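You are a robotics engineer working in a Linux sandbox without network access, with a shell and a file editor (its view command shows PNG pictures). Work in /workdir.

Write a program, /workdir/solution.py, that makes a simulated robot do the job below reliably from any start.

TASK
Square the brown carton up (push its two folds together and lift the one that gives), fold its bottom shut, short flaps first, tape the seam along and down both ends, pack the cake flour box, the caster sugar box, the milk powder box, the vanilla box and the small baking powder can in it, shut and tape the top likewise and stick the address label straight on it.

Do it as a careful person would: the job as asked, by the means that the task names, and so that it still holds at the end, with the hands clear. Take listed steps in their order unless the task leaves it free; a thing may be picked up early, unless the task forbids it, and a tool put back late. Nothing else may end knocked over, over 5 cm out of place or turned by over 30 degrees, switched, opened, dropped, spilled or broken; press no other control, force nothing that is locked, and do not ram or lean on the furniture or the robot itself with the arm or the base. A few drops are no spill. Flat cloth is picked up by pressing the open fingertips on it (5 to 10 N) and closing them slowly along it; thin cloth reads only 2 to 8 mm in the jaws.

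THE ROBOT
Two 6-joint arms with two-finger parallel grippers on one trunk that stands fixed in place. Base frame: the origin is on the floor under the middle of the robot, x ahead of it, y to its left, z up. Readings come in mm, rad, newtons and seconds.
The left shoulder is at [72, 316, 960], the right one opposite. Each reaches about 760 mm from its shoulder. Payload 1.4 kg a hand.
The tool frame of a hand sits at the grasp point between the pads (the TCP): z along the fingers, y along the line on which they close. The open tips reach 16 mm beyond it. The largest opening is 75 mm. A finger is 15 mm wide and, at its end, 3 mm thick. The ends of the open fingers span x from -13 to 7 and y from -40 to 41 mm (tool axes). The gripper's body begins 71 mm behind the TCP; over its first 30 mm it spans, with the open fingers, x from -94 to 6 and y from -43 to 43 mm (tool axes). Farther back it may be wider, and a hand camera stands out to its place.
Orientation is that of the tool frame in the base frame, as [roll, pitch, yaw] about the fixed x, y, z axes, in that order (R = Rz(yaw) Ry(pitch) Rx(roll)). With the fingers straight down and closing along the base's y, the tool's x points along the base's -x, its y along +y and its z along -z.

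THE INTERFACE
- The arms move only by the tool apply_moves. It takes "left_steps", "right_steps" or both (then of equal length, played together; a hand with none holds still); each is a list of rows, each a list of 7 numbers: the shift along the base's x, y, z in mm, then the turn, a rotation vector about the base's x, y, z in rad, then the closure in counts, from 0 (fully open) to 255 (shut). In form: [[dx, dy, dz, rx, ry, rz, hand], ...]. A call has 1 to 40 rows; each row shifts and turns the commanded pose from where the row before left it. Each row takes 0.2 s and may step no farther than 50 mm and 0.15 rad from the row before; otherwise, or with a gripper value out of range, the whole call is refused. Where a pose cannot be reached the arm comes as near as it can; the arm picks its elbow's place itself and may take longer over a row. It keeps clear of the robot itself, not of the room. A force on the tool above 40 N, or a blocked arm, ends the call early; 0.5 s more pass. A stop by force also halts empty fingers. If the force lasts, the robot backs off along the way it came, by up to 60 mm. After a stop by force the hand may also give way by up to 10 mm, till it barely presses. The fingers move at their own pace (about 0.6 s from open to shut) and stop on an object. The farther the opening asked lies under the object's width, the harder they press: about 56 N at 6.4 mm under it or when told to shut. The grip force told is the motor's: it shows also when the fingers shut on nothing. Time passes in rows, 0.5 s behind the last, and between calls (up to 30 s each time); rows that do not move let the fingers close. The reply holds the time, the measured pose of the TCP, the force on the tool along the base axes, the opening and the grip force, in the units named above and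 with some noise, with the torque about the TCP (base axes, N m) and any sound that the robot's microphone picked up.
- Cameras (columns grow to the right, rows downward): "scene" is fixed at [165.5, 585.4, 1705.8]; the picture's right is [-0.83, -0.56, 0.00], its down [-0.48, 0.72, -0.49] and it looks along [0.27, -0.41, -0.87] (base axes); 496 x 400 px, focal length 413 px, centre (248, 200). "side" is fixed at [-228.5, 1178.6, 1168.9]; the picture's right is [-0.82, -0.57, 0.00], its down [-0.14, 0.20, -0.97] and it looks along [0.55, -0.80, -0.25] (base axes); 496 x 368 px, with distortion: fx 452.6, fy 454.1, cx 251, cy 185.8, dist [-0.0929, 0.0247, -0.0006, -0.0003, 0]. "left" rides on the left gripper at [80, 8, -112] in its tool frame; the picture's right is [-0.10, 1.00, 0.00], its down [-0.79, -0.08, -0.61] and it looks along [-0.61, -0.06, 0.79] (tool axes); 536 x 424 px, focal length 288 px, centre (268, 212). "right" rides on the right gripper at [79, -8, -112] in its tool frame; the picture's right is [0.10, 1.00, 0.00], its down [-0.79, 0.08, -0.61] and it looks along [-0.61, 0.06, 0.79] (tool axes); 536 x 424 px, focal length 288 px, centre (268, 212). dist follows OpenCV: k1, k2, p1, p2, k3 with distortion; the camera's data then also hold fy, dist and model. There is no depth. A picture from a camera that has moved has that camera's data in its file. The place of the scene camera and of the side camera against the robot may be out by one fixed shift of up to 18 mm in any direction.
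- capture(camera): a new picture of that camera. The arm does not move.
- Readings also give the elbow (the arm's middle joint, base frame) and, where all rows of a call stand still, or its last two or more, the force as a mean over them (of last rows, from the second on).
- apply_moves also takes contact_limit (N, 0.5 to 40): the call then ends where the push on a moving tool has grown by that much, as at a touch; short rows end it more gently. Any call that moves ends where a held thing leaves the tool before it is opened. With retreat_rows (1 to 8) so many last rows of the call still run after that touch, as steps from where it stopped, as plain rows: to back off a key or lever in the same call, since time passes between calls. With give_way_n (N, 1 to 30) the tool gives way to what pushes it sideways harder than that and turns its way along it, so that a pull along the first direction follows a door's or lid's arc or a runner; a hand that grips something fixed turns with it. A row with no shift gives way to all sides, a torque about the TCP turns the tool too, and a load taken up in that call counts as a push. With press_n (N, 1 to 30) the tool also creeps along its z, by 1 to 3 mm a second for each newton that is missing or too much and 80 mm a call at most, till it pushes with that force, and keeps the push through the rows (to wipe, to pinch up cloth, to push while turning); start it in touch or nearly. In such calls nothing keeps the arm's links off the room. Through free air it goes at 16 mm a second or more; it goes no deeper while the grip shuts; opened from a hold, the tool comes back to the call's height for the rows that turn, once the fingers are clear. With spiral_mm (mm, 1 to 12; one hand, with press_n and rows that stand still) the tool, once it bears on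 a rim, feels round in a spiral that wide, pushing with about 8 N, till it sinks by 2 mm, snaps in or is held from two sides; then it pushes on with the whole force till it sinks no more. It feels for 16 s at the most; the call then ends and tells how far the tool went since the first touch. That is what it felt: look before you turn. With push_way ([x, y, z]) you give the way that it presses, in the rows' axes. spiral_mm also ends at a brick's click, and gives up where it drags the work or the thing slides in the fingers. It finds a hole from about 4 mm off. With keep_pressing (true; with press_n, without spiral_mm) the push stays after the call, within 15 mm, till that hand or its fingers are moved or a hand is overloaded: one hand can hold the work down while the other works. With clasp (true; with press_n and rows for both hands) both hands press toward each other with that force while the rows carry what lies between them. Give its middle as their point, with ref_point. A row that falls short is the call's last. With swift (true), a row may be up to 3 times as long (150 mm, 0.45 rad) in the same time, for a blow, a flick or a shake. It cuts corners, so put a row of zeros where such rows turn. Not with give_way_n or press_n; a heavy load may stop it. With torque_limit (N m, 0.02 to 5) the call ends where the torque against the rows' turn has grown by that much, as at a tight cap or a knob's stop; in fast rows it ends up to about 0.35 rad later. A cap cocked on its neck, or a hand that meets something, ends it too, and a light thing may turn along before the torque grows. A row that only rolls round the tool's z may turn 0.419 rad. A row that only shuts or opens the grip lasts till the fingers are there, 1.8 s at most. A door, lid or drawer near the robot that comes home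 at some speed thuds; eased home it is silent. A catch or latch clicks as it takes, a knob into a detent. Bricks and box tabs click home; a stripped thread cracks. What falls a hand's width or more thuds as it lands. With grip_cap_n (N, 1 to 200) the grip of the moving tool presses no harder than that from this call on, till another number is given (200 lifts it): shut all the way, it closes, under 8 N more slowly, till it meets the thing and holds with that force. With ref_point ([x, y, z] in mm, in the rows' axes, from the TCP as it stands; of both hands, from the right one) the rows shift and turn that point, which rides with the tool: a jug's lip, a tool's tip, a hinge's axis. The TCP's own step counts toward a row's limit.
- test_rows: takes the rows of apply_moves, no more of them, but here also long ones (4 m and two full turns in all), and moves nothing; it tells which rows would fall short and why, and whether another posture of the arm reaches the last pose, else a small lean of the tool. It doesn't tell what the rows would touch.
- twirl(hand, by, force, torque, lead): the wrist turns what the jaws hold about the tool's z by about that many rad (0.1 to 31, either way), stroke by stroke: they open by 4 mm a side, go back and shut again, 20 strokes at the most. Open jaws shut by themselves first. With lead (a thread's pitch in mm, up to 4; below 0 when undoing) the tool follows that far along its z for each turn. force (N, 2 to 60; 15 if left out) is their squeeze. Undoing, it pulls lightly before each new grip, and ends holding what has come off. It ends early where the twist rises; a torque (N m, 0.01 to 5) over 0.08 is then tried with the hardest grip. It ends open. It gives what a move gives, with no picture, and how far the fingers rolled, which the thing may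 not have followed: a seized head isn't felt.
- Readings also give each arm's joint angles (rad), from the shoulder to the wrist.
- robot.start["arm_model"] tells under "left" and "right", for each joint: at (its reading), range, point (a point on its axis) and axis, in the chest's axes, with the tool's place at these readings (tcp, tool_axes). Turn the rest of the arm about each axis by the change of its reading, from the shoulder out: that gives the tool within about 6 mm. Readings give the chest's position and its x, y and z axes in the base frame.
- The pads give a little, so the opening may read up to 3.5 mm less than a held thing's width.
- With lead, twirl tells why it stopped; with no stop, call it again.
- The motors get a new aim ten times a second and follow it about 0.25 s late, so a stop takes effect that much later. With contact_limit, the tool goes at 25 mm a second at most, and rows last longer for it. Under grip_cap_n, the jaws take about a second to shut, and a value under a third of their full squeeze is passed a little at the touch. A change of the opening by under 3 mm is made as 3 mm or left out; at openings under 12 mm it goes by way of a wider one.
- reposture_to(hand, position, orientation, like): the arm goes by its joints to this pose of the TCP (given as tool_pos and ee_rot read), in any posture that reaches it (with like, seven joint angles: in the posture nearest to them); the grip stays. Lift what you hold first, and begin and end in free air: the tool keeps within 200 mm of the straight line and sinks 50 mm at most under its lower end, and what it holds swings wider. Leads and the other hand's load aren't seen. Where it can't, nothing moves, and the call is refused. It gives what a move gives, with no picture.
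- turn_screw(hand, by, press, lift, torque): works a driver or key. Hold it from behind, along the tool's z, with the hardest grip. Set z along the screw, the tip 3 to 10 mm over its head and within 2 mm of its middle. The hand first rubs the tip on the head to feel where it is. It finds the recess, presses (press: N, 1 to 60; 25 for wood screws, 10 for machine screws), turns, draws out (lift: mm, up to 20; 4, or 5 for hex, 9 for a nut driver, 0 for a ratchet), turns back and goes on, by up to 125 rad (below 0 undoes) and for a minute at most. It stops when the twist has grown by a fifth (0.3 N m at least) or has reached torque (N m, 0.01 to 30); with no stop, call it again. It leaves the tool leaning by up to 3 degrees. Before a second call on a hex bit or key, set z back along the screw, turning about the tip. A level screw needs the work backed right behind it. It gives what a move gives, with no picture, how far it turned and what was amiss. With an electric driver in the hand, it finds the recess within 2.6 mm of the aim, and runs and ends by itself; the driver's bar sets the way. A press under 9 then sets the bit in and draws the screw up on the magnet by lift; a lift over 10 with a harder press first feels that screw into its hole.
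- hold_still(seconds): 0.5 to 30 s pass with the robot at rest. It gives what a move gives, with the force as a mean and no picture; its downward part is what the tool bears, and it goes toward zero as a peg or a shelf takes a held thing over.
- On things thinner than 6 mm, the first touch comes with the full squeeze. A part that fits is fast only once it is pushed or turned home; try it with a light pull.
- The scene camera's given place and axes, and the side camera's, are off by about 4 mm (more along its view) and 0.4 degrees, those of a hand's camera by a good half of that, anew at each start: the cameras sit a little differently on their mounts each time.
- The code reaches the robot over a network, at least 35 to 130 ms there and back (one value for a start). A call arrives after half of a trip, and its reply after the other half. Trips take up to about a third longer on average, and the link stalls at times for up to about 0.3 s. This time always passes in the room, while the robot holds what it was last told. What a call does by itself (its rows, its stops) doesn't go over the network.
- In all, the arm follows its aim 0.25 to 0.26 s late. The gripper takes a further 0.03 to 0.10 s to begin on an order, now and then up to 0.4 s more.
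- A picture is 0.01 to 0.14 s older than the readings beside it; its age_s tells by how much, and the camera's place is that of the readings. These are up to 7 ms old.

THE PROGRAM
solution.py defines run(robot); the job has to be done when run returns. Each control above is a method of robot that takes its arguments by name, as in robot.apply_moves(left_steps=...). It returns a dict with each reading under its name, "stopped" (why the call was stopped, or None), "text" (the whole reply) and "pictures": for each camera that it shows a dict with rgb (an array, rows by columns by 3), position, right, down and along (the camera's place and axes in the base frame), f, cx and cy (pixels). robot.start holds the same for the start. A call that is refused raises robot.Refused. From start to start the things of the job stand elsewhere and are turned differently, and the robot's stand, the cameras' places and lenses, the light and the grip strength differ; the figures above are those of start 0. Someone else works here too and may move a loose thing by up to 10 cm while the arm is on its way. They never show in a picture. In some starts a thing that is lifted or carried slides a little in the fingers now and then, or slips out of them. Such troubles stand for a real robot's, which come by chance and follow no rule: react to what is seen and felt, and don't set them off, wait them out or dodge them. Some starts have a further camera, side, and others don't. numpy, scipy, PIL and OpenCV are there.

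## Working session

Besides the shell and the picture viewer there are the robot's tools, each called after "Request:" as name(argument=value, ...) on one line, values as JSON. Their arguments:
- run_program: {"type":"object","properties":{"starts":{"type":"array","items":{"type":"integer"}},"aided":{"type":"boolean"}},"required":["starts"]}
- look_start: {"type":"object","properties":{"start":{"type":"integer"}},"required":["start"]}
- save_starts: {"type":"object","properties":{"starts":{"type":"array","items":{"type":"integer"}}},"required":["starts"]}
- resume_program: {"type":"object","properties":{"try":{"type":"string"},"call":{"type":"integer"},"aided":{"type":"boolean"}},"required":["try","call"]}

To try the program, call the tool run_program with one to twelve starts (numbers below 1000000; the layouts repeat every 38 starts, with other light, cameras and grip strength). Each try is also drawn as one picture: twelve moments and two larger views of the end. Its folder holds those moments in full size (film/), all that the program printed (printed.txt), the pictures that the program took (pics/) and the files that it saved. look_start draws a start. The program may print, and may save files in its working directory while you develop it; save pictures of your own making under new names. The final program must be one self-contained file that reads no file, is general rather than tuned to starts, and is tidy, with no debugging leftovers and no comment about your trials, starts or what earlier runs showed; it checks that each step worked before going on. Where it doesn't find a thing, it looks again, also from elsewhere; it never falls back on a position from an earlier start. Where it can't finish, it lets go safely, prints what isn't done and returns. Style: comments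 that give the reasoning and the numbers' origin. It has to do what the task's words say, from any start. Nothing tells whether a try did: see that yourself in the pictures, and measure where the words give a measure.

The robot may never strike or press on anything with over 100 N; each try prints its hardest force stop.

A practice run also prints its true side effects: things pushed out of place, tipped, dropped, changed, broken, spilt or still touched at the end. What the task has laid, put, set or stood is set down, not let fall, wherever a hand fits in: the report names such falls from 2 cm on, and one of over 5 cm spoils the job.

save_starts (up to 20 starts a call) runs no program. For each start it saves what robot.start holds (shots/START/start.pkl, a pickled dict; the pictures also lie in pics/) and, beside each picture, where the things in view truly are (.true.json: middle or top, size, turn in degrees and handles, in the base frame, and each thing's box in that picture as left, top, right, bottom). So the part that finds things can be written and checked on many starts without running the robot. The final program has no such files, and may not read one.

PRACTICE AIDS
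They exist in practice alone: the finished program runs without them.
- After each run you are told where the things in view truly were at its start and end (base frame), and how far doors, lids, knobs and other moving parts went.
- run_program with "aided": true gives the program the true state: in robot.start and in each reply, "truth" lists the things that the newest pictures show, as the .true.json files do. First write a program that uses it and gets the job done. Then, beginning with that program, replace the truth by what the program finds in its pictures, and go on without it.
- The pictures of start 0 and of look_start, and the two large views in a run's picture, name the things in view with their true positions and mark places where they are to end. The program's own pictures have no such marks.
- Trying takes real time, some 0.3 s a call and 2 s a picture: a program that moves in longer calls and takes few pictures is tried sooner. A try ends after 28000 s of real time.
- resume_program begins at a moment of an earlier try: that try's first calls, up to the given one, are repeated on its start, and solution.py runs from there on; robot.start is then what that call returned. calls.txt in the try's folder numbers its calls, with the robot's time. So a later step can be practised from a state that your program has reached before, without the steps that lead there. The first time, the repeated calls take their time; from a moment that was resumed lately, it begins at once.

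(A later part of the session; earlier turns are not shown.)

```bash
cd /workdir && cat src/a_base.py src/b_robot.py
```

```text
import re
from contextlib import suppress
from copy import copy
from functools import cached_property
from itertools import product

import cv2
import numpy as np
from scipy.linalg import block_diag
from scipy.sparse.csgraph import dijkstra
from scipy.spatial.distance import cdist
from scipy.spatial.transform import Rotation

# ----------------------------------------------------------------------------------------------
# Geometry. Lengths in mm; a pose is (point, rotation matrix) in the base frame.
# ----------------------------------------------------------------------------------------------
X, Y, Z = np.eye(3)
LEFT, RIGHT = "left", "right"
SIDE = {LEFT: 1, RIGHT: -1}
OTHER = {LEFT: RIGHT, RIGHT: LEFT}


class Trouble(Exception):
    """A step could not be brought about; the message says which."""


def require(good, otherwise):
    if not good:
        raise Trouble(otherwise)


def vec(*values):
    return np.array(values, float)


def unit(v):
    return np.asarray(v, float) / np.linalg.norm(v)


def sind(degrees):
    return np.sin(np.radians(degrees))


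def cosd(degrees):
    return np.cos(np.radians(degrees))


def azimuth(v):
    return np.degrees(np.arctan2(v[1], v[0]))


def turned(rotvec):
    return cv2.Rodrigues(np.asarray(rotvec, float))[0]


def rot(axis, degrees):
    return turned(unit(axis) * np.radians(degrees))


def rotvec(R):
    return Rotation.from_matrix(R).as_rotvec()


def cross(a, b):
    return vec(a[1] * b[2] - a[2] * b[1], a[2] * b[0] - a[0] * b[2], a[0] * b[1] - a[1] * b[0])


def frame(z, x=None, y=None):
    """Axes with z as given, and x (or y) as near to the given direction as it can be."""
    z = unit(z)
    if y is None:
        y = cross(z, x)
    x = unit(cross(y, z))
    return np.column_stack([x, cross(z, x), z])


# ----------------------------------------------------------------------------------------------
# The arms. robot.start["arm_model"], turned back to all joints at zero, gives these figures.
# ----------------------------------------------------------------------------------------------
JOINT_RANGE = np.array([[-2.583, 3.019], [-1.536, 2.059], [0.035, 3.054],
                        [-1.536, 1.536], [0.035, 3.107], [-2.059, 2.059]])
UPPER_ARM, FOREARM, FOREARM_KINK, WRIST_LINK = 264.0, np.hypot(245, 60), np.arctan2(60, 245), 74.0
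WRIST_TO_TCP = vec(44, 0, 166.3)
JOINT_LEVER = vec(400, 400, 330, 230, 170, 110)    # about how far a radian of each joint moves the hand


def chain(hand, q):
    """Tool pose at joint angles q, and a point on each joint's axis with that axis."""
    s = SIDE[hand]
    out, across = vec(np.cos(q[0]), -s * np.sin(q[0]), 0), vec(s * np.sin(q[0]), np.cos(q[0]), 0)

    def leaning(angle):
        return out * np.sin(angle) + Z * np.cos(angle)

    foot = vec(60, 300 * s, 960)
    shoulder = foot + 20 * out
    elbow = shoulder + UPPER_ARM * leaning(q[1])
    knuckle = elbow + FOREARM * leaning(q[1] + q[2] - FOREARM_KINK)
    link, normal = leaning(q[1] + q[2] + q[3]), leaning(q[1] + q[2] + q[3] + np.pi / 2)
    wrist = knuckle + WRIST_LINK * link
    z = link * np.sin(q[4]) - s * across * np.cos(q[4])
    x = normal * np.cos(q[5]) - s * cross(z, normal) * np.sin(q[5])
    R = np.column_stack([x, cross(z, x), z])
    points = np.array([foot, shoulder, elbow, knuckle, wrist, wrist])
    axes = np.array([-s * Z, across, across, across, -s * normal, -s * z])
    return wrist + R @ WRIST_TO_TCP, R, points, axes


def pose_at(hand, q):
    return chain(hand, q)[:2]


def joints_for(hand, p, R, offset=0.0):
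    """Joint angles for a tool pose, and the room (rad) from their readings to the nearest limit; < 0: no reach."""
    s = SIDE[hand]
    wrist = p - R @ WRIST_TO_TCP - vec(60, 300 * s, 960)
    azimuth = np.arctan2(wrist[1], wrist[0])
    out = vec(np.cos(azimuth), np.sin(azimuth), 0)
    z = R[:, 2]
    pitch = np.arctan2(z @ out, z[2])
    if pitch < -1:
        pitch += 2 * np.pi
    normal = out * np.cos(pitch) - Z * np.sin(pitch)
    r, h = wrist @ out - 20 - WRIST_LINK * np.sin(pitch), wrist[2] - WRIST_LINK * np.cos(pitch)
    span = np.hypot(r, h)
    bend = np.arccos(np.clip((span ** 2 - UPPER_ARM ** 2 - FOREARM ** 2) / (2 * UPPER_ARM * FOREARM), -1, 1))
    q2 = np.arctan2(r, h) - np.arctan2(FOREARM * np.sin(bend), UPPER_ARM + FOREARM * np.cos(bend))
    q3 = bend + FOREARM_KINK
    q = vec(-s * azimuth, q2, q3, pitch - q2 - q3, np.arccos(np.clip(-s * (z @ cross(Z, out)), -1, 1)),
            -s * np.arctan2(-(R[:, 1] @ normal), R[:, 0] @ normal))
    # The last 8 mm before the arm is stretched straight count as out of reach.
    stretch = (UPPER_ARM + FOREARM - 8 - span) / 100
    return q, min((q - offset - JOINT_RANGE[:, 0]).min(), (JOINT_RANGE[:, 1] - q + offset).min(), stretch)


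def torques(hand, q, force, at):
    """Joint torques (N m) from a force (N) at a point given in tool axes."""
    p, R, points, axes = chain(hand, q)
    return np.einsum("ij,ij->i", np.cross((p + R @ at - points) / 1000, force), axes)


def own_weight(hand, q):
    """Joint torques (N m) from the links' weight; the masses (kg) are those usual for such an arm."""
    p, R, points, axes = chain(hand, q)
    links = [(1.24, (points[1] + points[2]) / 2), (0.85, (points[2] + points[3]) / 2),
             (0.46, 0.2 * points[3] + 0.8 * points[4]), (0.35, points[4] + 35 * R[:, 2]),
             (0.70, p + R @ vec(-40, 0, -85))]
    total = np.zeros(6)
    for k, (mass, centre) in enumerate(links):
        lever = (centre - points[:k + 2]) / 1000
        total[:k + 2] += 9.81 * mass * (lever[:, 0] * axes[:k + 2, 1] - lever[:, 1] * axes[:k + 2, 0])
    return total


class View:
    """A hand's picture, without the rows that its gripper fills, and the pose of its camera (axes: right, down, along)."""

    def __init__(self, picture):
        self.rgb = np.array(picture["rgb"][:296])
        self.p = vec(*picture["position"])
        self.R = Rotation.from_matrix(np.array([picture["right"], picture["down"], picture["along"]]).T).as_matrix()
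        self.f = picture["f"]
        # Pixel centres lie at whole numbers here, half a pixel off the camera's own count.
        self.centre = vec(picture["cx"], picture["cy"]) - 0.5
        self.free = np.ones(self.rgb.shape[:2], bool)
        self.colour_maps = {}

    def project(self, points):
        local = (np.asarray(points) - self.p) @ self.R
        return self.centre + self.f * local[..., :2] / np.maximum(local[..., 2:], 1.0)

    def rays(self, pixels):
        flat = (np.asarray(pixels, float) - self.centre) / self.f
        return np.concatenate([flat, np.ones(flat.shape[:-1] + (1,))], -1) @ self.R.T

    def shows(self, pixels):
        u, v = np.moveaxis(np.round(pixels).astype(int), -1, 0)
        rows, columns = self.free.shape
        inside = (u > 2) & (u < columns - 3) & (v > 2) & (v < rows - 3)
        return inside & self.free[v * inside, u * inside]

    @cached_property
    def gradients(self):
        """Slopes to the right and downward, of log brightness and two colour contrasts: free of the exposure."""
        logs = np.log(cv2.GaussianBlur(self.rgb.astype(np.float32), (0, 0), 0.6) + 20)
        planes = logs @ np.float32([[1 / 3, 1, 0], [1 / 3, -1, 1], [1 / 3, 0, -1]])
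        return [cv2.Scharr(planes, -1, *way, scale=1 / 32) * self.free[..., None] for way in ((1, 0), (0, 1))]

    def gradients_at(self, pixels):
        return np.concatenate([cv2.remap(g, np.float32(pixels), None, cv2.INTER_LINEAR) for g in self.gradients], -1)

    @cached_property
    def edge_maps(self):
        """For eight directions, at half size: the strongest such edge within 4 pixels, less what is usual there."""
        maps, gradients = [], np.concatenate([cv2.blur(g, (2, 2)) for g in self.gradients], -1)
        for angle in np.arange(8) * np.pi / 8:
            near = cv2.dilate(edge_strength(gradients, np.float32([-np.sin(angle), np.cos(angle)])), np.ones((6, 6)))
            near = cv2.GaussianBlur(near, (0, 0), 1.5)[::2, ::2]
            maps.append(np.pad((near - cv2.blur(near, (21, 21))) * self.free[::2, ::2], 1))
        return np.array(maps)

    def half_size(self, pixels):
        """Rows and columns in the maps, which are of half the size and have a border of zeros."""
        last = (vec(*self.free.shape[::-1]) + 1) // 2 + 1
        return tuple(np.moveaxis(np.clip(pixels / 2 + 1.5, 0, last).astype(int), -1, 0)[::-1])

    def near_edges(self, pixels, directions):
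        return self.edge_maps[(np.round(directions * 8 / np.pi).astype(int) % 8, *self.half_size(pixels))]

    def coloured(self, pixels, hue, saturation):
        """How much more of a colour there is at these pixels than all round them. Colour casts shift hues by 12 degrees."""
        if hue not in self.colour_maps:
            h, s, v = np.moveaxis(cv2.cvtColor(self.rgb.astype(np.float32) / 255, cv2.COLOR_RGB2HSV), -1, 0)
            like = (np.abs((h - hue + 180) % 360 - 180) < 18) * np.clip((s - saturation) / 0.15, 0, 1) * (v > 0.15) * self.free
            self.colour_maps[hue] = np.pad((cv2.blur(like, (5, 5)) - cv2.blur(like, (121, 121)))[::2, ::2], 1)
        return self.colour_maps[hue][self.half_size(pixels)]
# ----------------------------------------------------------------------------------------------
# Moving the soft arms to true poses.
# ----------------------------------------------------------------------------------------------
# A joint comes to rest this far behind its command, and farther for each N m that it bears; and it
# sags by so much whichever way it came (rad, fitted to some 400 free moves).
FRICTION_LAG, LAG_BY_LOAD = np.radians([[0.39, 0.52, 0.31, 0.74, 0.65, 0.74], [0, 0.07, 0.13, 0.33, 0.6, 0.5]])
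JOINT_SAG = np.radians([0, 0.13, 0.2, 0.1, 0, 0])
# Motor torque for each radian of lag (N m), from the lag under known loads.
STIFFNESS = vec(80, 80, 80, 10, 10, 10)
# Give of the gears between a motor and its link (rad for each N m), from bundle-adjusted pictures.
GEAR_GIVE = np.radians([0.04, 0.04, 0.04, 0.35, 0.8, 0.5])
OPEN, SHUT = 0, 255


def jaws(width):
    """The closure in counts for an opening in mm."""
    return int(round(255 * (1 - np.clip(width, 0, 75) / 75)))


class Arm:
    """What is known of one arm: how its true joints differ from the read ones, and its command."""

    def __init__(self, hand, reading):
        self.hand = hand
        self.offset = np.zeros(6)    # true minus read joint angles, found from pictures
        self.give = GEAR_GIVE.copy()
        self.mount = np.zeros(6)     # error of the camera's stated place (mm) and turn (rad), tool axes
        self.bias = np.zeros(6)      # lag that friction and load don't explain, learnt at the place of work
        self.way = np.zeros(6)       # the direction in which each joint moved last
        self.load = (0.0, np.zeros(3))    # weight (N) in the hand and its centre in tool axes
        self.held = None             # its shape, as balls in tool axes
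        self.push = np.zeros(3)      # force (N) that it is to exert
        self.touch = vec(-3, 0, 16)  # the point, in tool axes, with which it does so
        self.grip = jaws(reading[hand + "_grip_width"])
        self.read(reading)
        self.command = self.read_pose
        self.astray = False          # whether the robot has changed the command to one that it does not tell
        self.aim = self.pose()

    def read(self, reading):
        h = self.hand
        self.read_pose = (vec(*reading[h + "_tool_pos"]), Rotation.from_euler("xyz", reading[h + "_ee_rot"]).as_matrix())
        self.q = joints_for(h, *self.read_pose)[0]
        self.force = vec(*reading.get(h + "_mean force", reading[h + "_contact_force"]))
        self.width = reading[h + "_grip_width"]

    def load_torque(self, q):
        return torques(self.hand, q, -self.load[0] * Z, self.load[1]) - torques(self.hand, q, self.push, self.touch)

    def true_minus_read(self, q):
        return self.offset + self.give * (own_weight(self.hand, q) + self.load_torque(q))

    def pose(self):
        """The true pose of the tool."""
        return pose_at(self.hand, self.q + self.true_minus_read(self.q))

    def point(self, in_tool):
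        p, R = self.pose()
        return p + R @ in_tool

    def reading_for(self, pose):
        """The joint readings at which the tool truly has this pose."""
        q = joints_for(self.hand, *pose)[0]
        return q - self.true_minus_read(q)

    def room(self, pose):
        return joints_for(self.hand, *pose[:2], self.offset)[1]

    def balls(self, q=None):
        return arm_balls(self.hand, joints_for(self.hand, *self.aim)[0] if q is None else q, self.width, self.held)

    def command_for(self, q):
        """The pose to command for these joint readings."""
        load = self.load_torque(q)
        friction = FRICTION_LAG + LAG_BY_LOAD * np.abs(own_weight(self.hand, q) + load)
        q = q + self.bias + self.way * friction - JOINT_SAG - load / STIFFNESS
        return pose_at(self.hand, np.clip(q, *(JOINT_RANGE + [0.01, -0.01]).T))


def row(a, b):
    """The row that leads from one command (point, axes, closure) to the next."""
    return [*map(float, b[0] - a[0]), *map(float, rotvec(b[1] @ a[1].T)), int(round(b[2]))]


def between(a, b, t):
    return a[0] + (b[0] - a[0]) * t, turned(rotvec(b[1] @ a[1].T) * t) @ a[1]


def distance(a, b):
    return max(np.linalg.norm(a[0] - b[0]), 250 * np.linalg.norm(rotvec(a[1] @ b[1].T)))


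def spaced(way, count=None):
    """Evenly spaced postures along a way through joint space, some 30 mm apart unless a count is given."""
    gone = np.r_[0, np.cumsum(np.linalg.norm(np.diff(way, axis=0) * JOINT_LEVER, axis=1) + 1e-6)]
    at = np.linspace(0, gone[-1], 1 + (count or int(gone[-1] / 30) + 1))[1:]
    return np.column_stack([np.interp(at, gone, joint) for joint in np.transpose(way)])


class Robot:
    """Both arms, moved along true poses."""

    def __init__(self, link):
        self.link = link
        self.arm = {hand: Arm(hand, link.start) for hand in SIDE}
        self.reading = link.start
        self.room = Room()
        self.heard = ""

    def call(self, control, **arguments):
        try:
            self.reading = control(**arguments)
        except self.link.Refused as refusal:
            for arm in self.arm.values():
                arm.aim = arm.pose()
            raise Trouble(f"the robot refused a move ({refusal})") from None
        for arm in self.arm.values():
            arm.read(self.reading)
        self.heard += "".join(re.findall("heard:.*", self.reading["text"]))

    def send(self, commands, **options):
        """Play up to 40 commands, each a row, for one hand or both."""
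        rows = {hand + "_steps": list(map(row, [self.arm[hand].command, *steps], steps)) for hand, steps in commands.items()}
        self.call(self.link.apply_moves, **rows, **options)
        stopped, short = self.reading["stopped"], re.search(r"out of reach.*?row (\d+)", self.reading["text"])
        for hand, steps in commands.items():
            arm = self.arm[hand]
            if short:
                # The command then ends somewhere within the row that fell short.
                last = int(short[1])
                arm.command, arm.aim, arm.astray = between(*[arm.command, *steps][last - 1:last + 1], 0.5), arm.pose(), True
            else:
                arm.command = steps[-1][:2]
            arm.grip = steps[-1][2]
        for arm in self.arm.values() if stopped else ():
            # The robot has then set both commands to the poses that it measured.
            arm.command, arm.aim, arm.push, arm.astray = arm.read_pose, arm.pose(), 0 * Z, True
        require(not stopped and not short, stopped or "a move fell short")

    def restate(self, arm):
        """Rows only add to the command; to know it again, give it outright, for the place where the hand is."""
        p, R = arm.command_for(arm.reading_for(arm.aim))
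        self.call(self.link.reposture_to, hand=arm.hand, position=p.tolist(),
                  orientation=Rotation.from_matrix(R).as_euler("xyz").tolist(), like=list(self.reading[arm.hand + "_joint angles"]))
        arm.command, arm.astray = (p, R), False

    def follow(self, paths, speed=150.0, wait=0, **options):
        """Lead the hands through their lists of waypoints (of equal length) in straight lines.

        A waypoint is a pose, to which the force that the hand is to exert and then its closure may
        be added. speed is in mm/s, a radian of turn counting as 250 mm. wait rows stand still at the end.
        """
        points = {hand: [] for hand in paths}
        last = {hand: (*self.arm[hand].aim, self.arm[hand].push, self.arm[hand].grip) for hand in paths}
        for step in zip(*paths.values()):
            far = max(distance(point, last[hand]) for hand, point in zip(paths, step))
            count = max(1, int(np.ceil(far / min(0.2 * speed, 32.0) - 0.1)))
            for hand, point in zip(paths, step):
                a, b = last[hand], (*point, *last[hand][len(point):])
                points[hand] += [(*between(a, b, t), a[2] + (b[2] - a[2]) * t, a[3] + (b[3] - a[3]) * t)
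                                 for t in np.arange(1, count + 1) / count]
                last[hand] = b
        for hand in paths:
            for point in points[hand]:
                if self.arm[hand].room(point[:2]) < -0.03:
                    raise Trouble(f"the {hand} arm cannot reach {np.round(point[0])}")
        commands = {}
        for hand in paths:
            arm = self.arm[hand]
            turning_point = arm.reading_for(arm.aim)
            commands[hand] = []
            for p, R, push, grip in points[hand] + points[hand][-1:] * wait:
                arm.aim, arm.push = (p, R), push
                q = arm.reading_for(arm.aim)
                # The allowance for friction swings over as a joint turns back, within 0.4 degrees.
                arm.way = np.clip(arm.way + (q - turning_point) / 0.0035, -1, 1)
                turning_point = q
                commands[hand].append((*arm.command_for(q), grip))
        self.play(commands, **options)

    def play(self, commands, **options):
        """Send commanded poses (and closures), splitting steps over the limits of 50 mm and 0.15 rad."""
        steps = {hand: [self.arm[hand].command] for hand in commands}
        for ends in zip(*commands.values()):
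            starts = [steps[hand][-1] for hand in commands]
            parts = int(max(max(np.linalg.norm(b[0] - a[0]) / 49, np.linalg.norm(rotvec(b[1] @ a[1].T)) / 0.148)
                            for a, b in zip(starts, ends))) + 1
            for hand, a, b in zip(commands, starts, ends):
                steps[hand] += [(*between(a, b, (k + 1) / parts), (*b, self.arm[hand].grip)[2]) for k in range(parts)]
        for first in range(1, max(map(len, steps.values())), 40):
            self.send({hand: steps[hand][first:first + 40] for hand in steps}, **options)

    def lead(self, hand, *waypoints, **options):
        self.follow({hand: waypoints}, **options)

    def lead_both(self, *stages, **options):
        """Each stage holds a waypoint for either hand."""
        self.follow({hand: [stage[hand] for stage in stages] for hand in SIDE}, **options)

    def shift(self, hand, by, **options):
        self.lead(hand, shifted(self.arm[hand].aim, by), **options)

    def swing(self, goals, **options):
        """Turn all joints evenly to the goals, which keeps them within their ranges."""
        ways = {hand: np.linspace(*(joints_for(hand, *end)[0] for end in (self.arm[hand].aim, goal)), 7)[1:]
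                for hand, goal in goals.items()}
        self.follow({hand: [pose_at(hand, q) for q in way] for hand, way in ways.items()}, **options)

    def travel(self, goals, speed=220.0, **options):
        """Take hands to their goals by free ways: together if they stay apart, else one after the other."""
        goals = {hand: goal for hand, goal in goals.items() if distance(goal, self.arm[hand].aim) > 0.5}
        for hand in goals:
            self.arm[hand].bias = np.zeros(6)
        if len(goals) == 2:
            ways = {hand: self.room.route(self.arm[hand], goal, None) for hand, goal in goals.items()}
            count = max(len(spaced(way)) for way in ways.values())
            ways = {hand: spaced(way, count) for hand, way in ways.items()}
            apart = [apartness(self.arm[LEFT].balls(a), self.arm[RIGHT].balls(b)) for a, b in zip(ways[LEFT], ways[RIGHT])]
            if min(apart) >= min(35, apart[0] - 2, apart[-1] - 2):
                return self.follow({hand: [pose_at(hand, q) for q in way] for hand, way in ways.items()}, speed, **options)
        # The hand whose goal lies farther from the other hand goes first.
        for hand in sorted(goals, key=lambda h: -apartness(self.arm[h].balls(joints_for(h, *goals[h][:2])[0]), self.arm[OTHER[h]].balls())):
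            way = spaced(self.room.route(self.arm[hand], goals[hand], self.arm[OTHER[hand]].balls()))
            self.follow({hand: [pose_at(hand, q) for q in way]}, speed, **options)

    def settle(self, *hands, within=1.5, tries=3):
        """In free air: nudge the joints that friction has left off their aim."""
        for _ in range(tries):
            commands = {}
            for hand in hands:
                arm = self.arm[hand]
                p, R = arm.pose()
                if max(np.linalg.norm(p - arm.aim[0]), 120 * np.linalg.norm(rotvec(R @ arm.aim[1].T))) < within:
                    continue
                q = arm.reading_for(arm.aim)
                error = q - arm.q
                off = np.abs(error) > np.radians([0.1, 0.12, 0.12, 0.25, 0.25, 0.4])
                onward = off & (error * arm.way > 0)
                arm.bias = np.clip(arm.bias + np.where(onward, 0.9 * error, 0.4 * error * off), -0.04, 0.04)
                arm.way = np.where(off & ~onward, 0.8 * np.sign(error), arm.way)
                commands[hand] = [arm.command_for(q)] * 2
            if not commands:
                return
            self.play(commands)

    def catch_up(self, hands, axes, within=3.0):
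        """Under load the hands trail their aims: aim beyond by what is still missing along these axes."""
        arms = [self.arm[hand] for hand in hands]
        goals = [arm.aim[0] + arm.aim[1] @ arm.touch for arm in arms]
        for _ in range(2):
            missing = np.array([(goal - arm.point(arm.touch)) * axes for goal, arm in zip(goals, arms)])
            if np.linalg.norm(missing, axis=1).max() > within:
                self.follow({arm.hand: [shifted(arm.aim, by)] for arm, by in zip(arms, np.clip(0.8 * missing, -12, 12))}, speed=30, wait=2)

    def relax(self):
        """Both hands at once stop pushing and stay where they are; one alone would let the other lunge."""
        self.lead_both({hand: (*arm.pose(), 0 * Z) for hand, arm in self.arm.items()}, speed=40, wait=1)

    def grip(self, closures, wait=2, **options):
        for hand, closure in closures.items():
            self.arm[hand].grip = closure
        self.play({hand: [self.arm[hand].command] * wait for hand in closures}, **options)

    def pause(self, seconds):
        self.link.hold_still(seconds=seconds)

    def look(self, hand):
        """A picture from a hand's camera, placed by the arm's true pose."""
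        arm = self.arm[hand]
        view = View(self.link.capture(camera=hand)["pictures"][hand])
        p, R = arm.read_pose
        view.hand, view.q, view.torque = hand, arm.q, own_weight(hand, arm.q) + arm.load_torque(arm.q)
        view.on_tool = R.T @ (view.p - p), R.T @ view.R
        place(view, arm)
        other = self.arm[OTHER[hand]]
        view.free = clear_of_fingers(view.rgb.shape[:2], arm.width) & clear_of(view, other.balls() + [0, 0, 0, 14])
        if arm.held is not None:
            view.free &= clear_of(view, carried(arm.held, *arm.pose()))
        return view


def place(view, arm, play=0.0):
    """Set a hand picture's pose from its joint readings; play is an extra turn of each joint."""
    p, R = pose_at(view.hand, view.q + arm.offset + arm.give * view.torque + play)
    view.p = p + R @ (view.on_tool[0] + arm.mount[:3])
    view.R = R @ turned(arm.mount[3:]) @ view.on_tool[1]
    # How far the camera may yet be shifted and turned: by the joints' play, and by 1 mm and 0.1 degrees more.
    by_play = camera_slopes(view)[0] * PLAY_SPREAD
    view.doubt = by_play @ by_play.T + np.diag(np.repeat([1, np.radians(0.1)], 3) ** 2)


def clear_of_fingers(shape, width):
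    """Where a hand's picture is not hidden by its own gripper (outlines read off such pictures)."""
    hidden = np.zeros(shape, np.uint8)
    inward = 2.0 * (75 - width) / 2
    for side in (-1, 1):
        outline = [(76 - inward, 156), (58 - inward, 172), (58 - 1.3 * inward, 300), (250 - 2.2 * inward, 300)]
        cv2.fillConvexPoly(hidden, np.int32([(268 + side * u, v) for u, v in outline]), 1)
    return hidden == 0


def clear_of(view, balls):
    hidden = np.zeros(view.free.shape, np.uint8)
    for pixel, depth, radius in zip(view.project(balls[:, :3]), (balls[:, :3] - view.p) @ view.R[:, 2], balls[:, 3]):
        if depth > radius + 20:
            cv2.circle(hidden, np.int32(pixel).tolist(), int(1.15 * view.f * radius / depth), 1, -1)
    return hidden == 0
```

```bash
cd /workdir && cat src/d_carton.py src/e_things.py src/f_poses.py src/z_run.py
```

```text
# ----------------------------------------------------------------------------------------------
# The carton: four walls round a parallelogram, and eight flaps. Sizes as measured in pictures.
# ----------------------------------------------------------------------------------------------
LONG, WIDE, HIGH, FLAP, CARD = 220.0, 150.0, 101.0, 75.0, 3.5
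UP, DOWN = 1, -1
NEAR, FAR = "near", "far"
WALLS = (LEFT, RIGHT, NEAR, FAR)
OUTWARD = {LEFT: 1, RIGHT: -1, NEAR: 1, FAR: -1}
OPPOSITE = {**OTHER, NEAR: FAR, FAR: NEAR}
FLAPS = list(product((UP, DOWN), WALLS))


class Carton(Thing):
    """Middle p, and axes R: along the seam to the left, toward the robot, and up to the end being worked on.

    skew is the angle by which the end walls have risen from flat (90 degrees: square), and flaps
    holds how far each (end, wall) flap is folded in (90 degrees: shut). taped names the ends that are.
    """

    def __init__(self, p, R, skew=90.0):
        self.p, self.R, self.skew, self.flaps, self.taped = p, R, skew, dict.fromkeys(FLAPS, 0.0), ()

    along = property(lambda self: unit(self.R[:, 0] * [1, 1, 0]))
    away = property(lambda self: cross(self.along, Z))
    stands = property(lambda self: abs(self.R[2, 2]) > 0.5)
    # Short flaps that are folded in keep the walls square; without them the carton shears at a touch.
    firm = property(lambda self: any(min(self.flaps[end, hand] for hand in SIDE) > 45 for end in (UP, DOWN)))
    top = property(lambda self: self.p + (HIGH / 2 + CARD) * Z)

    def changed(self, by):
        """As for any thing; further figures change the skew and then the flaps' angles."""
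        by = np.pad(by, (0, 15 - len(by)))
        return super().changed(by).but(skew=self.skew + by[6], flaps={key: self.flaps[key] + more for key, more in zip(FLAPS, by[7:])})

    def folded(self, **angles):
        """With the named upper flaps at these angles."""
        return self.but(flaps={**self.flaps, **{(UP, wall): angle for wall, angle in angles.items()}})

    def put(self, x, y, heading):
        """Slid to this place, with the seam at this azimuth."""
        return self.at(vec(x, y, self.p[2]), rot(Z, heading - azimuth(self.along)) @ self.R)

    def resting(self, gap=0.0):
        """Raised or lowered till its lowest corner is this far over the table."""
        return self.at(self.p + (TABLE + gap - min(box.corners()[:, 2].min() for box in self.boxes())) * Z, self.R)

    def ends_swapped(self):
        """The same carton, with its sides named as after half a turn about the upright."""
        return self.but(R=self.R * [-1, -1, 1], flaps={(end, wall): self.flaps[end, OPPOSITE[wall]] for end, wall in FLAPS})

    def faces_swapped(self):
        """The same carton, with its sides named as after half a turn about the seam."""
        return self.but(R=self.R * [1, -1, -1], skew=180 - self.skew, taped=tuple(-end for end in self.taped),
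                        flaps={(end, wall): self.flaps[-end, wall if wall in SIDE else OPPOSITE[wall]] for end, wall in FLAPS})

    def encloses(self, p, margin=0.0):
        return (np.abs((p - self.p) @ self.R)[:2] < vec(LONG, WIDE) / 2 + margin).all()

    def wall(self, name):
        """The middle of a wall's inner face, its outward normal, its direction and its width."""
        (along, toward, up), s = self.R.T, OUTWARD[name]
        across = toward * sind(self.skew) + along * cosd(self.skew)
        if name in SIDE:
            return self.p + s * LONG / 2 * along, s * cross(across, up), across, WIDE
        return self.p + s * WIDE / 2 * across, s * toward, along, LONG

    def flap(self, wall, angle=None, end=UP):
        """The middle of a flap's crease, the way from there to its free edge, and its outward normal."""
        angle = self.flaps[end, wall] if angle is None else angle
        (middle, out, _, _), up = self.wall(wall), end * self.R[:, 2]
        # The short flaps' creases lie one card's thickness farther in, so that the long ones shut over them.
        crease = middle + (HIGH / 2 - CARD * (wall in SIDE)) * up
        return crease, up * cosd(angle) - out * sind(angle), out * cosd(angle) + up * sind(angle)

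    def boxes(self):
        """The flaps in the order of FLAPS, then the walls."""
        panels = []
        for end, wall in FLAPS:
            crease, way, normal = self.flap(wall, end=end)
            width = WIDE - 2 * CARD if wall in SIDE else LONG
            panels.append(Box(crease + FLAP / 2 * way + CARD / 2 * normal, frame(way, y=normal), (width, CARD, FLAP)))
        for middle, out, _, width in map(self.wall, WALLS):
            panels.append(Box(middle + CARD / 2 * out, frame(self.R[:, 2], y=out), (width, CARD, HIGH)))
        return panels

    solids = boxes

    def edges(self):
        return box_edges(self.boxes())

    def variants(self):
        return [self.but(skew=self.skew + more) for more in ((0, -8, 8, -16, 16) if self.stands and not self.firm else (0,))]

    def matched(self, views, others):
        if not self.stands:
            return fitted(self, (10, 10, 2 + 4 * abs(sind(2 * self.skew)), 0, 0, 6, 0.1 * (self.skew - 2)), views, others)
        return fitted(self, (8, 8, 2, 0, 0, 4, 5), views, others, (4, 3, 2, 1.5))

    def refined(self, views, corrected, others):
        """The card's two faces give twin edges, so the fit is also begun 6 mm off. Flaps spring back by
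        amounts that differ, so each loose upper one is tried at all angles, with a bonus for the expected one."""
        if not self.stands:
            return self, corrected
        starts = (self.changed(np.r_[6 * way, 0, 0, 0]) for way in (self.along, self.away, -self.along, -self.away))
        carton, corrected = max([(self, corrected), *(start.matched(views, others) for start in starts)], key=lambda fit: merit(*fit, others))
        for k, wall in enumerate(() if UP in self.taped else WALLS):
            def score(angle):
                total, seen = support(carton.folded(**{wall: angle}), corrected, others, range(12 * k, 12 * k + 12), 2.0)
                return total - 0.33 * seen + 8 * (abs(angle - self.flaps[UP, wall]) < 12)
            carton = carton.folded(**{wall: max(np.arange(-68, 105, 4.0), key=score)})
        flaps = [(4 if end == UP else 2) * (end not in self.taped) for end, _ in FLAPS]
        return fitted(carton, (5, 5, 2, 0.7, 0.7, 3, 4, *flaps), views, others, (3, 2, 2, 1.5, 1.2, 1))
# ----------------------------------------------------------------------------------------------
# The other things, with sizes as measured in pictures. All start at the middle of where they may be.
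# ----------------------------------------------------------------------------------------------
TRAY_FLOOR, BOARD_TOP = TABLE + 4, TABLE + 8
FLOUR, SUGAR, MILK, VANILLA, CAN = "cake flour box", "caster sugar box", "milk powder box", "vanilla box", "baking powder can"


def block(middle, *size):
    return Box(middle, np.eye(3), size)


def packet(hue, *size):
    """A box on the tray. Its faces bear white labels, so its colour shows near their rims."""
    rim = np.array([(x, y, 0.5) for x, y in product((-0.46, -0.2, 0.2, 0.46), (-0.43, 0.43))]) * size
    return Thing((450, 420, TRAY_FLOOR + size[2] / 2), [block(0 * Z, *size)], paint=(hue, 0.15, rim))


GOODS = {FLOUR: packet(219, 110, 55, 40), SUGAR: packet(341, 90, 50, 35), MILK: packet(135, 70, 45, 30),
         VANILLA: packet(274, 75, 30, 28),
         # Of the can, the borders of the orange on its lid and side show best.
         CAN: Thing((450, 420, TRAY_FLOOR + 20), (), [(20 * Z, 20.5, 1), (13 * Z, 24.6, -1), (-16 * Z, 24.6, -1)],
                    [block(0 * Z, 50, 50, 40)], (28, 0.42, np.array(list(product((-10, 10), (-10, 10), (-5, 10))))))}
TRAY = Thing((430, 390, TABLE + 6), [block(0 * Z, 220, 320, 12)])
BOARD = Thing((470, -390, TABLE + 4), [block(0 * Z, 340, 280, 8)])
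LEAFLET = Thing((660, 60, TABLE), [Box(rot(Y, 30) @ vec(1, 0, 148.5), rot(Y, 30), (2, 420, 297))],
                bulk=[Box(rot(Y, 30) @ vec(20, 0, 148.5), rot(Y, 30), (40, 420, 297))])
TABLE_EDGE = Thing((290, 0, TABLE), [block(0 * Z, 0.2, 900, 0.2)])
FEEDER = Thing((420, -450, BOARD_TOP + 37), [block(0 * Z, 107, 119, 73)])
LABEL_LENGTH, LABEL_WIDTH = 114.0, 76.0
# Its glaring white looks larger than it is, and so nearer: the label's height is not left to the fit.
LABEL = Thing((390, -450, BOARD_TOP + 75), [block(0 * Z, LABEL_LENGTH, LABEL_WIDTH, 0.4)]).but(spread=(10, 10, 0, 0, 0, 6))
# The tape gun lies on its side: x from the handle to the roller, z up. Tape runs from the roll over the roller.
ROLL, ROLLER, HANDLE = vec(35.5, 9.3, 0), vec(142, -50, 0), vec(-87.5, -17, 0)
GUN = Thing((480, -300, BOARD_TOP + 29), [block(HANDLE, 127, 21, 28)],
            [(ROLL + 23.7 * Z, 53, 1), (ROLL + 23.7 * Z, 37.4, 1), (ROLLER + 24 * Z, 12, 1)],
            [block(HANDLE, 127, 22, 28), block(ROLL, 100, 100, 58), block(vec(115, -38, 0), 78, 48, 56)],
            (0, 0.3, np.array([ROLL + vec(x, y, 24) for x, y in product((-18, 18), repeat=2)]
                              + [HANDLE + vec(x, 0, 10) for x in (-50, -17, 17, 50)])))


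def flat_carton():
    """The carton as it comes: bottom flaps toward the robot, the end walls risen by 2 degrees."""
    return Carton(vec(450, 20, TABLE + CARD + WIDE / 2 * sind(2)), np.column_stack([Y, -Z, -X]), 2.0)


def bulk_of(things, but):
    return [box for name, thing in things.items() if name != but for box in thing.boxes()]
# ----------------------------------------------------------------------------------------------
# How the hands meet the things. The angles keep the gripper's body and camera off the flaps.
# ----------------------------------------------------------------------------------------------
TIP = vec(-3, 0, 16)       # the middle of the shut fingers' end
TIP_CORNERS = np.array(list(product((-13, 7), (-3, 3), (16.0,))))
TOE = vec(7, 0, 16)        # the end of the fingers' straight side
SOLE = vec(-57, 0, -17)    # the middle of their sloping side, which is 110 mm long


def with_point(p, R, point=TIP):
    """The pose that puts a point of the tool at p."""
    return p - R @ point, R


def touching(p, normal, R):
    """The pose in which the shut fingers' foremost corner meets, at p, a face with this normal."""
    return with_point(p, R, TIP_CORNERS[np.argmin(TIP_CORNERS @ (normal @ R))])


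def shifted(pose, by):
    return pose[0] + by, pose[1]


def backed(pose, by):
    return shifted(pose, -by * pose[1][:, 2])


def leaning(hand, along, lean, tilt):
    """Fingers down and closing along a line, their tips leant inward along it and tilted away from the robot."""
    away = cross(along, Z)
    return rot(along, -tilt) @ rot(away, -SIDE[hand] * lean) @ pointing(0, azimuth(away))


def short_flap_push(carton, hand, angle, tilt, gap=0.0, out=56.0):
    """The fingertip on a short flap, so far out from the crease; the hand rights itself as it goes into the carton."""
    crease, way, normal = carton.flap(hand, angle)
    R = leaning(hand, carton.along, np.interp(angle, (-25, 0, 90, 150, 170), (42, 36, 24, 2, -4)), np.interp(angle, (45, 120), (tilt, 10)))
    return with_point(crease + out * way + (CARD + gap) * normal - 20 * carton.away, R, TIP - 3 * SIDE[hand] * Y)


def short_flap_splay(carton, hand, angle, tilt, gap=0.0):
    """The fingertip on a short flap's inner face."""
    crease, way, normal = carton.flap(hand, angle)
    R = leaning(hand, carton.along, np.interp(angle or 0, (-110, 0), (20, 2)), tilt)
    return touching(crease + 56 * way - gap * normal - 15 * (hand == RIGHT) * carton.away, -normal, R)


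def flap_pinch(carton, wall, angle, lean, aside, out, bend=0.0):
    """The left jaws round a long flap, aside of its middle and so far out from its crease, leant from its left end."""
    crease, way, normal = carton.flap(wall, angle)
    inward, along = -way * cosd(bend) - normal * sind(bend), carton.R[:, 0]
    return (crease + out * way + CARD / 2 * normal + aside * along,
            frame(inward * cosd(lean) - along * sind(lean), x=along * cosd(lean) + inward * sind(lean)))


def from_the_end(hand, along, lean):
    """Fingers closing across the seam, leant in from the hand's own end of it."""
    return frame(-Z * cosd(lean) - SIDE[hand] * along * sind(lean), x=SIDE[hand] * along)


def sole_down(p, toe_way, lean):
    """The sloping side laid level at p, the tips toward toe_way: a press 110 mm long."""
    return with_point(p, rot(toe_way, -lean) @ frame(toe_way * sind(37) - Z * cosd(37), x=toe_way), SOLE)


def astride(carton, height, lean):
    """The left fingertips to either side of the seam, 25 mm from its left end."""
    return with_point(carton.top + 85 * carton.along + height * Z, from_the_end(LEFT, carton.along, lean), TOE)


def holding(thing, hold):
    """The tool's pose when it has a thing there; hold is the thing's pose in tool axes."""
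    R = thing.R @ hold[1].T
    return thing.p - R @ hold[0], R


def hold_of(thing, pose):
    return pose[1].T @ (thing.p - pose[0]), pose[1].T @ thing.R


def gun_grasp(gun):
    """The handle taken close behind the roll, where the gun droops least, with the camera toward the roller."""
    return gun.p + gun.R @ vec(-42, HANDLE[1], -6), frame(-gun.R[:, 2], x=gun.R[:, 0])


def gun_pivot_grasp(gun, cant=0, tilt=10):
    """The handle taken the other way round, as the wrist's range allows it where the gun lies."""
    return gun.p + gun.R @ vec(-72, HANDLE[1], 0), gun.R @ rot(X, cant) @ pointing(tilt)


def gun_on(carton, along, height, rake, aside=0.0):
    """The gun with its roller's middle at this place over the seam; with a rake of 0 it points straight down."""
    ahead = -Z * cosd(rake) - carton.along * sind(rake)
    R = np.column_stack([ahead, cross(carton.R[:, 1], ahead), carton.R[:, 1]])
    return GUN.at(carton.top + along * carton.along + height * Z + aside * carton.away - R @ ROLLER, R)


def end_clasp(hand, p, along, gap, tilt):
    """A fingertip on an end wall, on the line through p."""
    s = SIDE[hand]
    return touching(p + s * (LONG / 2 + CARD + gap) * along, s * along, rot(Z, -s * 12) @ leaning(hand, along, 38, tilt))
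# ----------------------------------------------------------------------------------------------
# The job from beginning to end.
# ----------------------------------------------------------------------------------------------
def get_gun_ready(job):
    job.gun_rest = gun_resting_place(job)
    move_gun(job, "turn the tape gun", job.gun_rest)


def erect_carton(job):
    job.attempt("square the carton up", lambda: square_up(job), lambda: find_lying(job, job.carton.skew), lambda: is_square(job.carton))


def stand_carton(job):
    lay = job.carton
    job.attempt("stand the carton up", lambda: carry(job, [], shutting(job)), lambda: job.locate(CARTON, job.carton, lay), lambda: job.carton.stands)


def shut_bottom(job):
    fold_shut(job, 166)


def tape_bottom(job):
    tape_seam(job, [CLASP])


def set_upright(job):
    job.attempt("turn the carton over", lambda: turn_over(job), lambda: find_rolled(job), lambda: UP not in job.carton.taped)


def shut_top(job):
    fold_shut(job, 140)


def tape_top(job):
    tape_seam(job, [])


def put_gun_back(job):
    move_gun(job, "put the tape gun back", job.gun_home)


STEPS = [("finding the things", look_round), ("readying the tape gun", get_gun_ready), ("squaring the carton up", erect_carton),
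         ("standing it up", stand_carton), ("folding the bottom shut", shut_bottom), ("taping the bottom", tape_bottom),
         ("turning the carton over", set_upright), ("packing", pack_goods), ("folding the top shut", shut_top),
         ("taping the top", tape_top), ("sticking the label on", stick_label), ("putting the tape gun back", put_gun_back)]


def run(robot):
    job = Job(robot)
    for k, (_, step) in enumerate(STEPS):
        try:
            step(job)
        except Trouble as trouble:
            print(f"Stopped: {trouble}. Not done: {', '.join(name for name, _ in STEPS[k:])}.")
            break
    job.withdraw()
    with suppress(Trouble):
        job.travel(PARKED)
```

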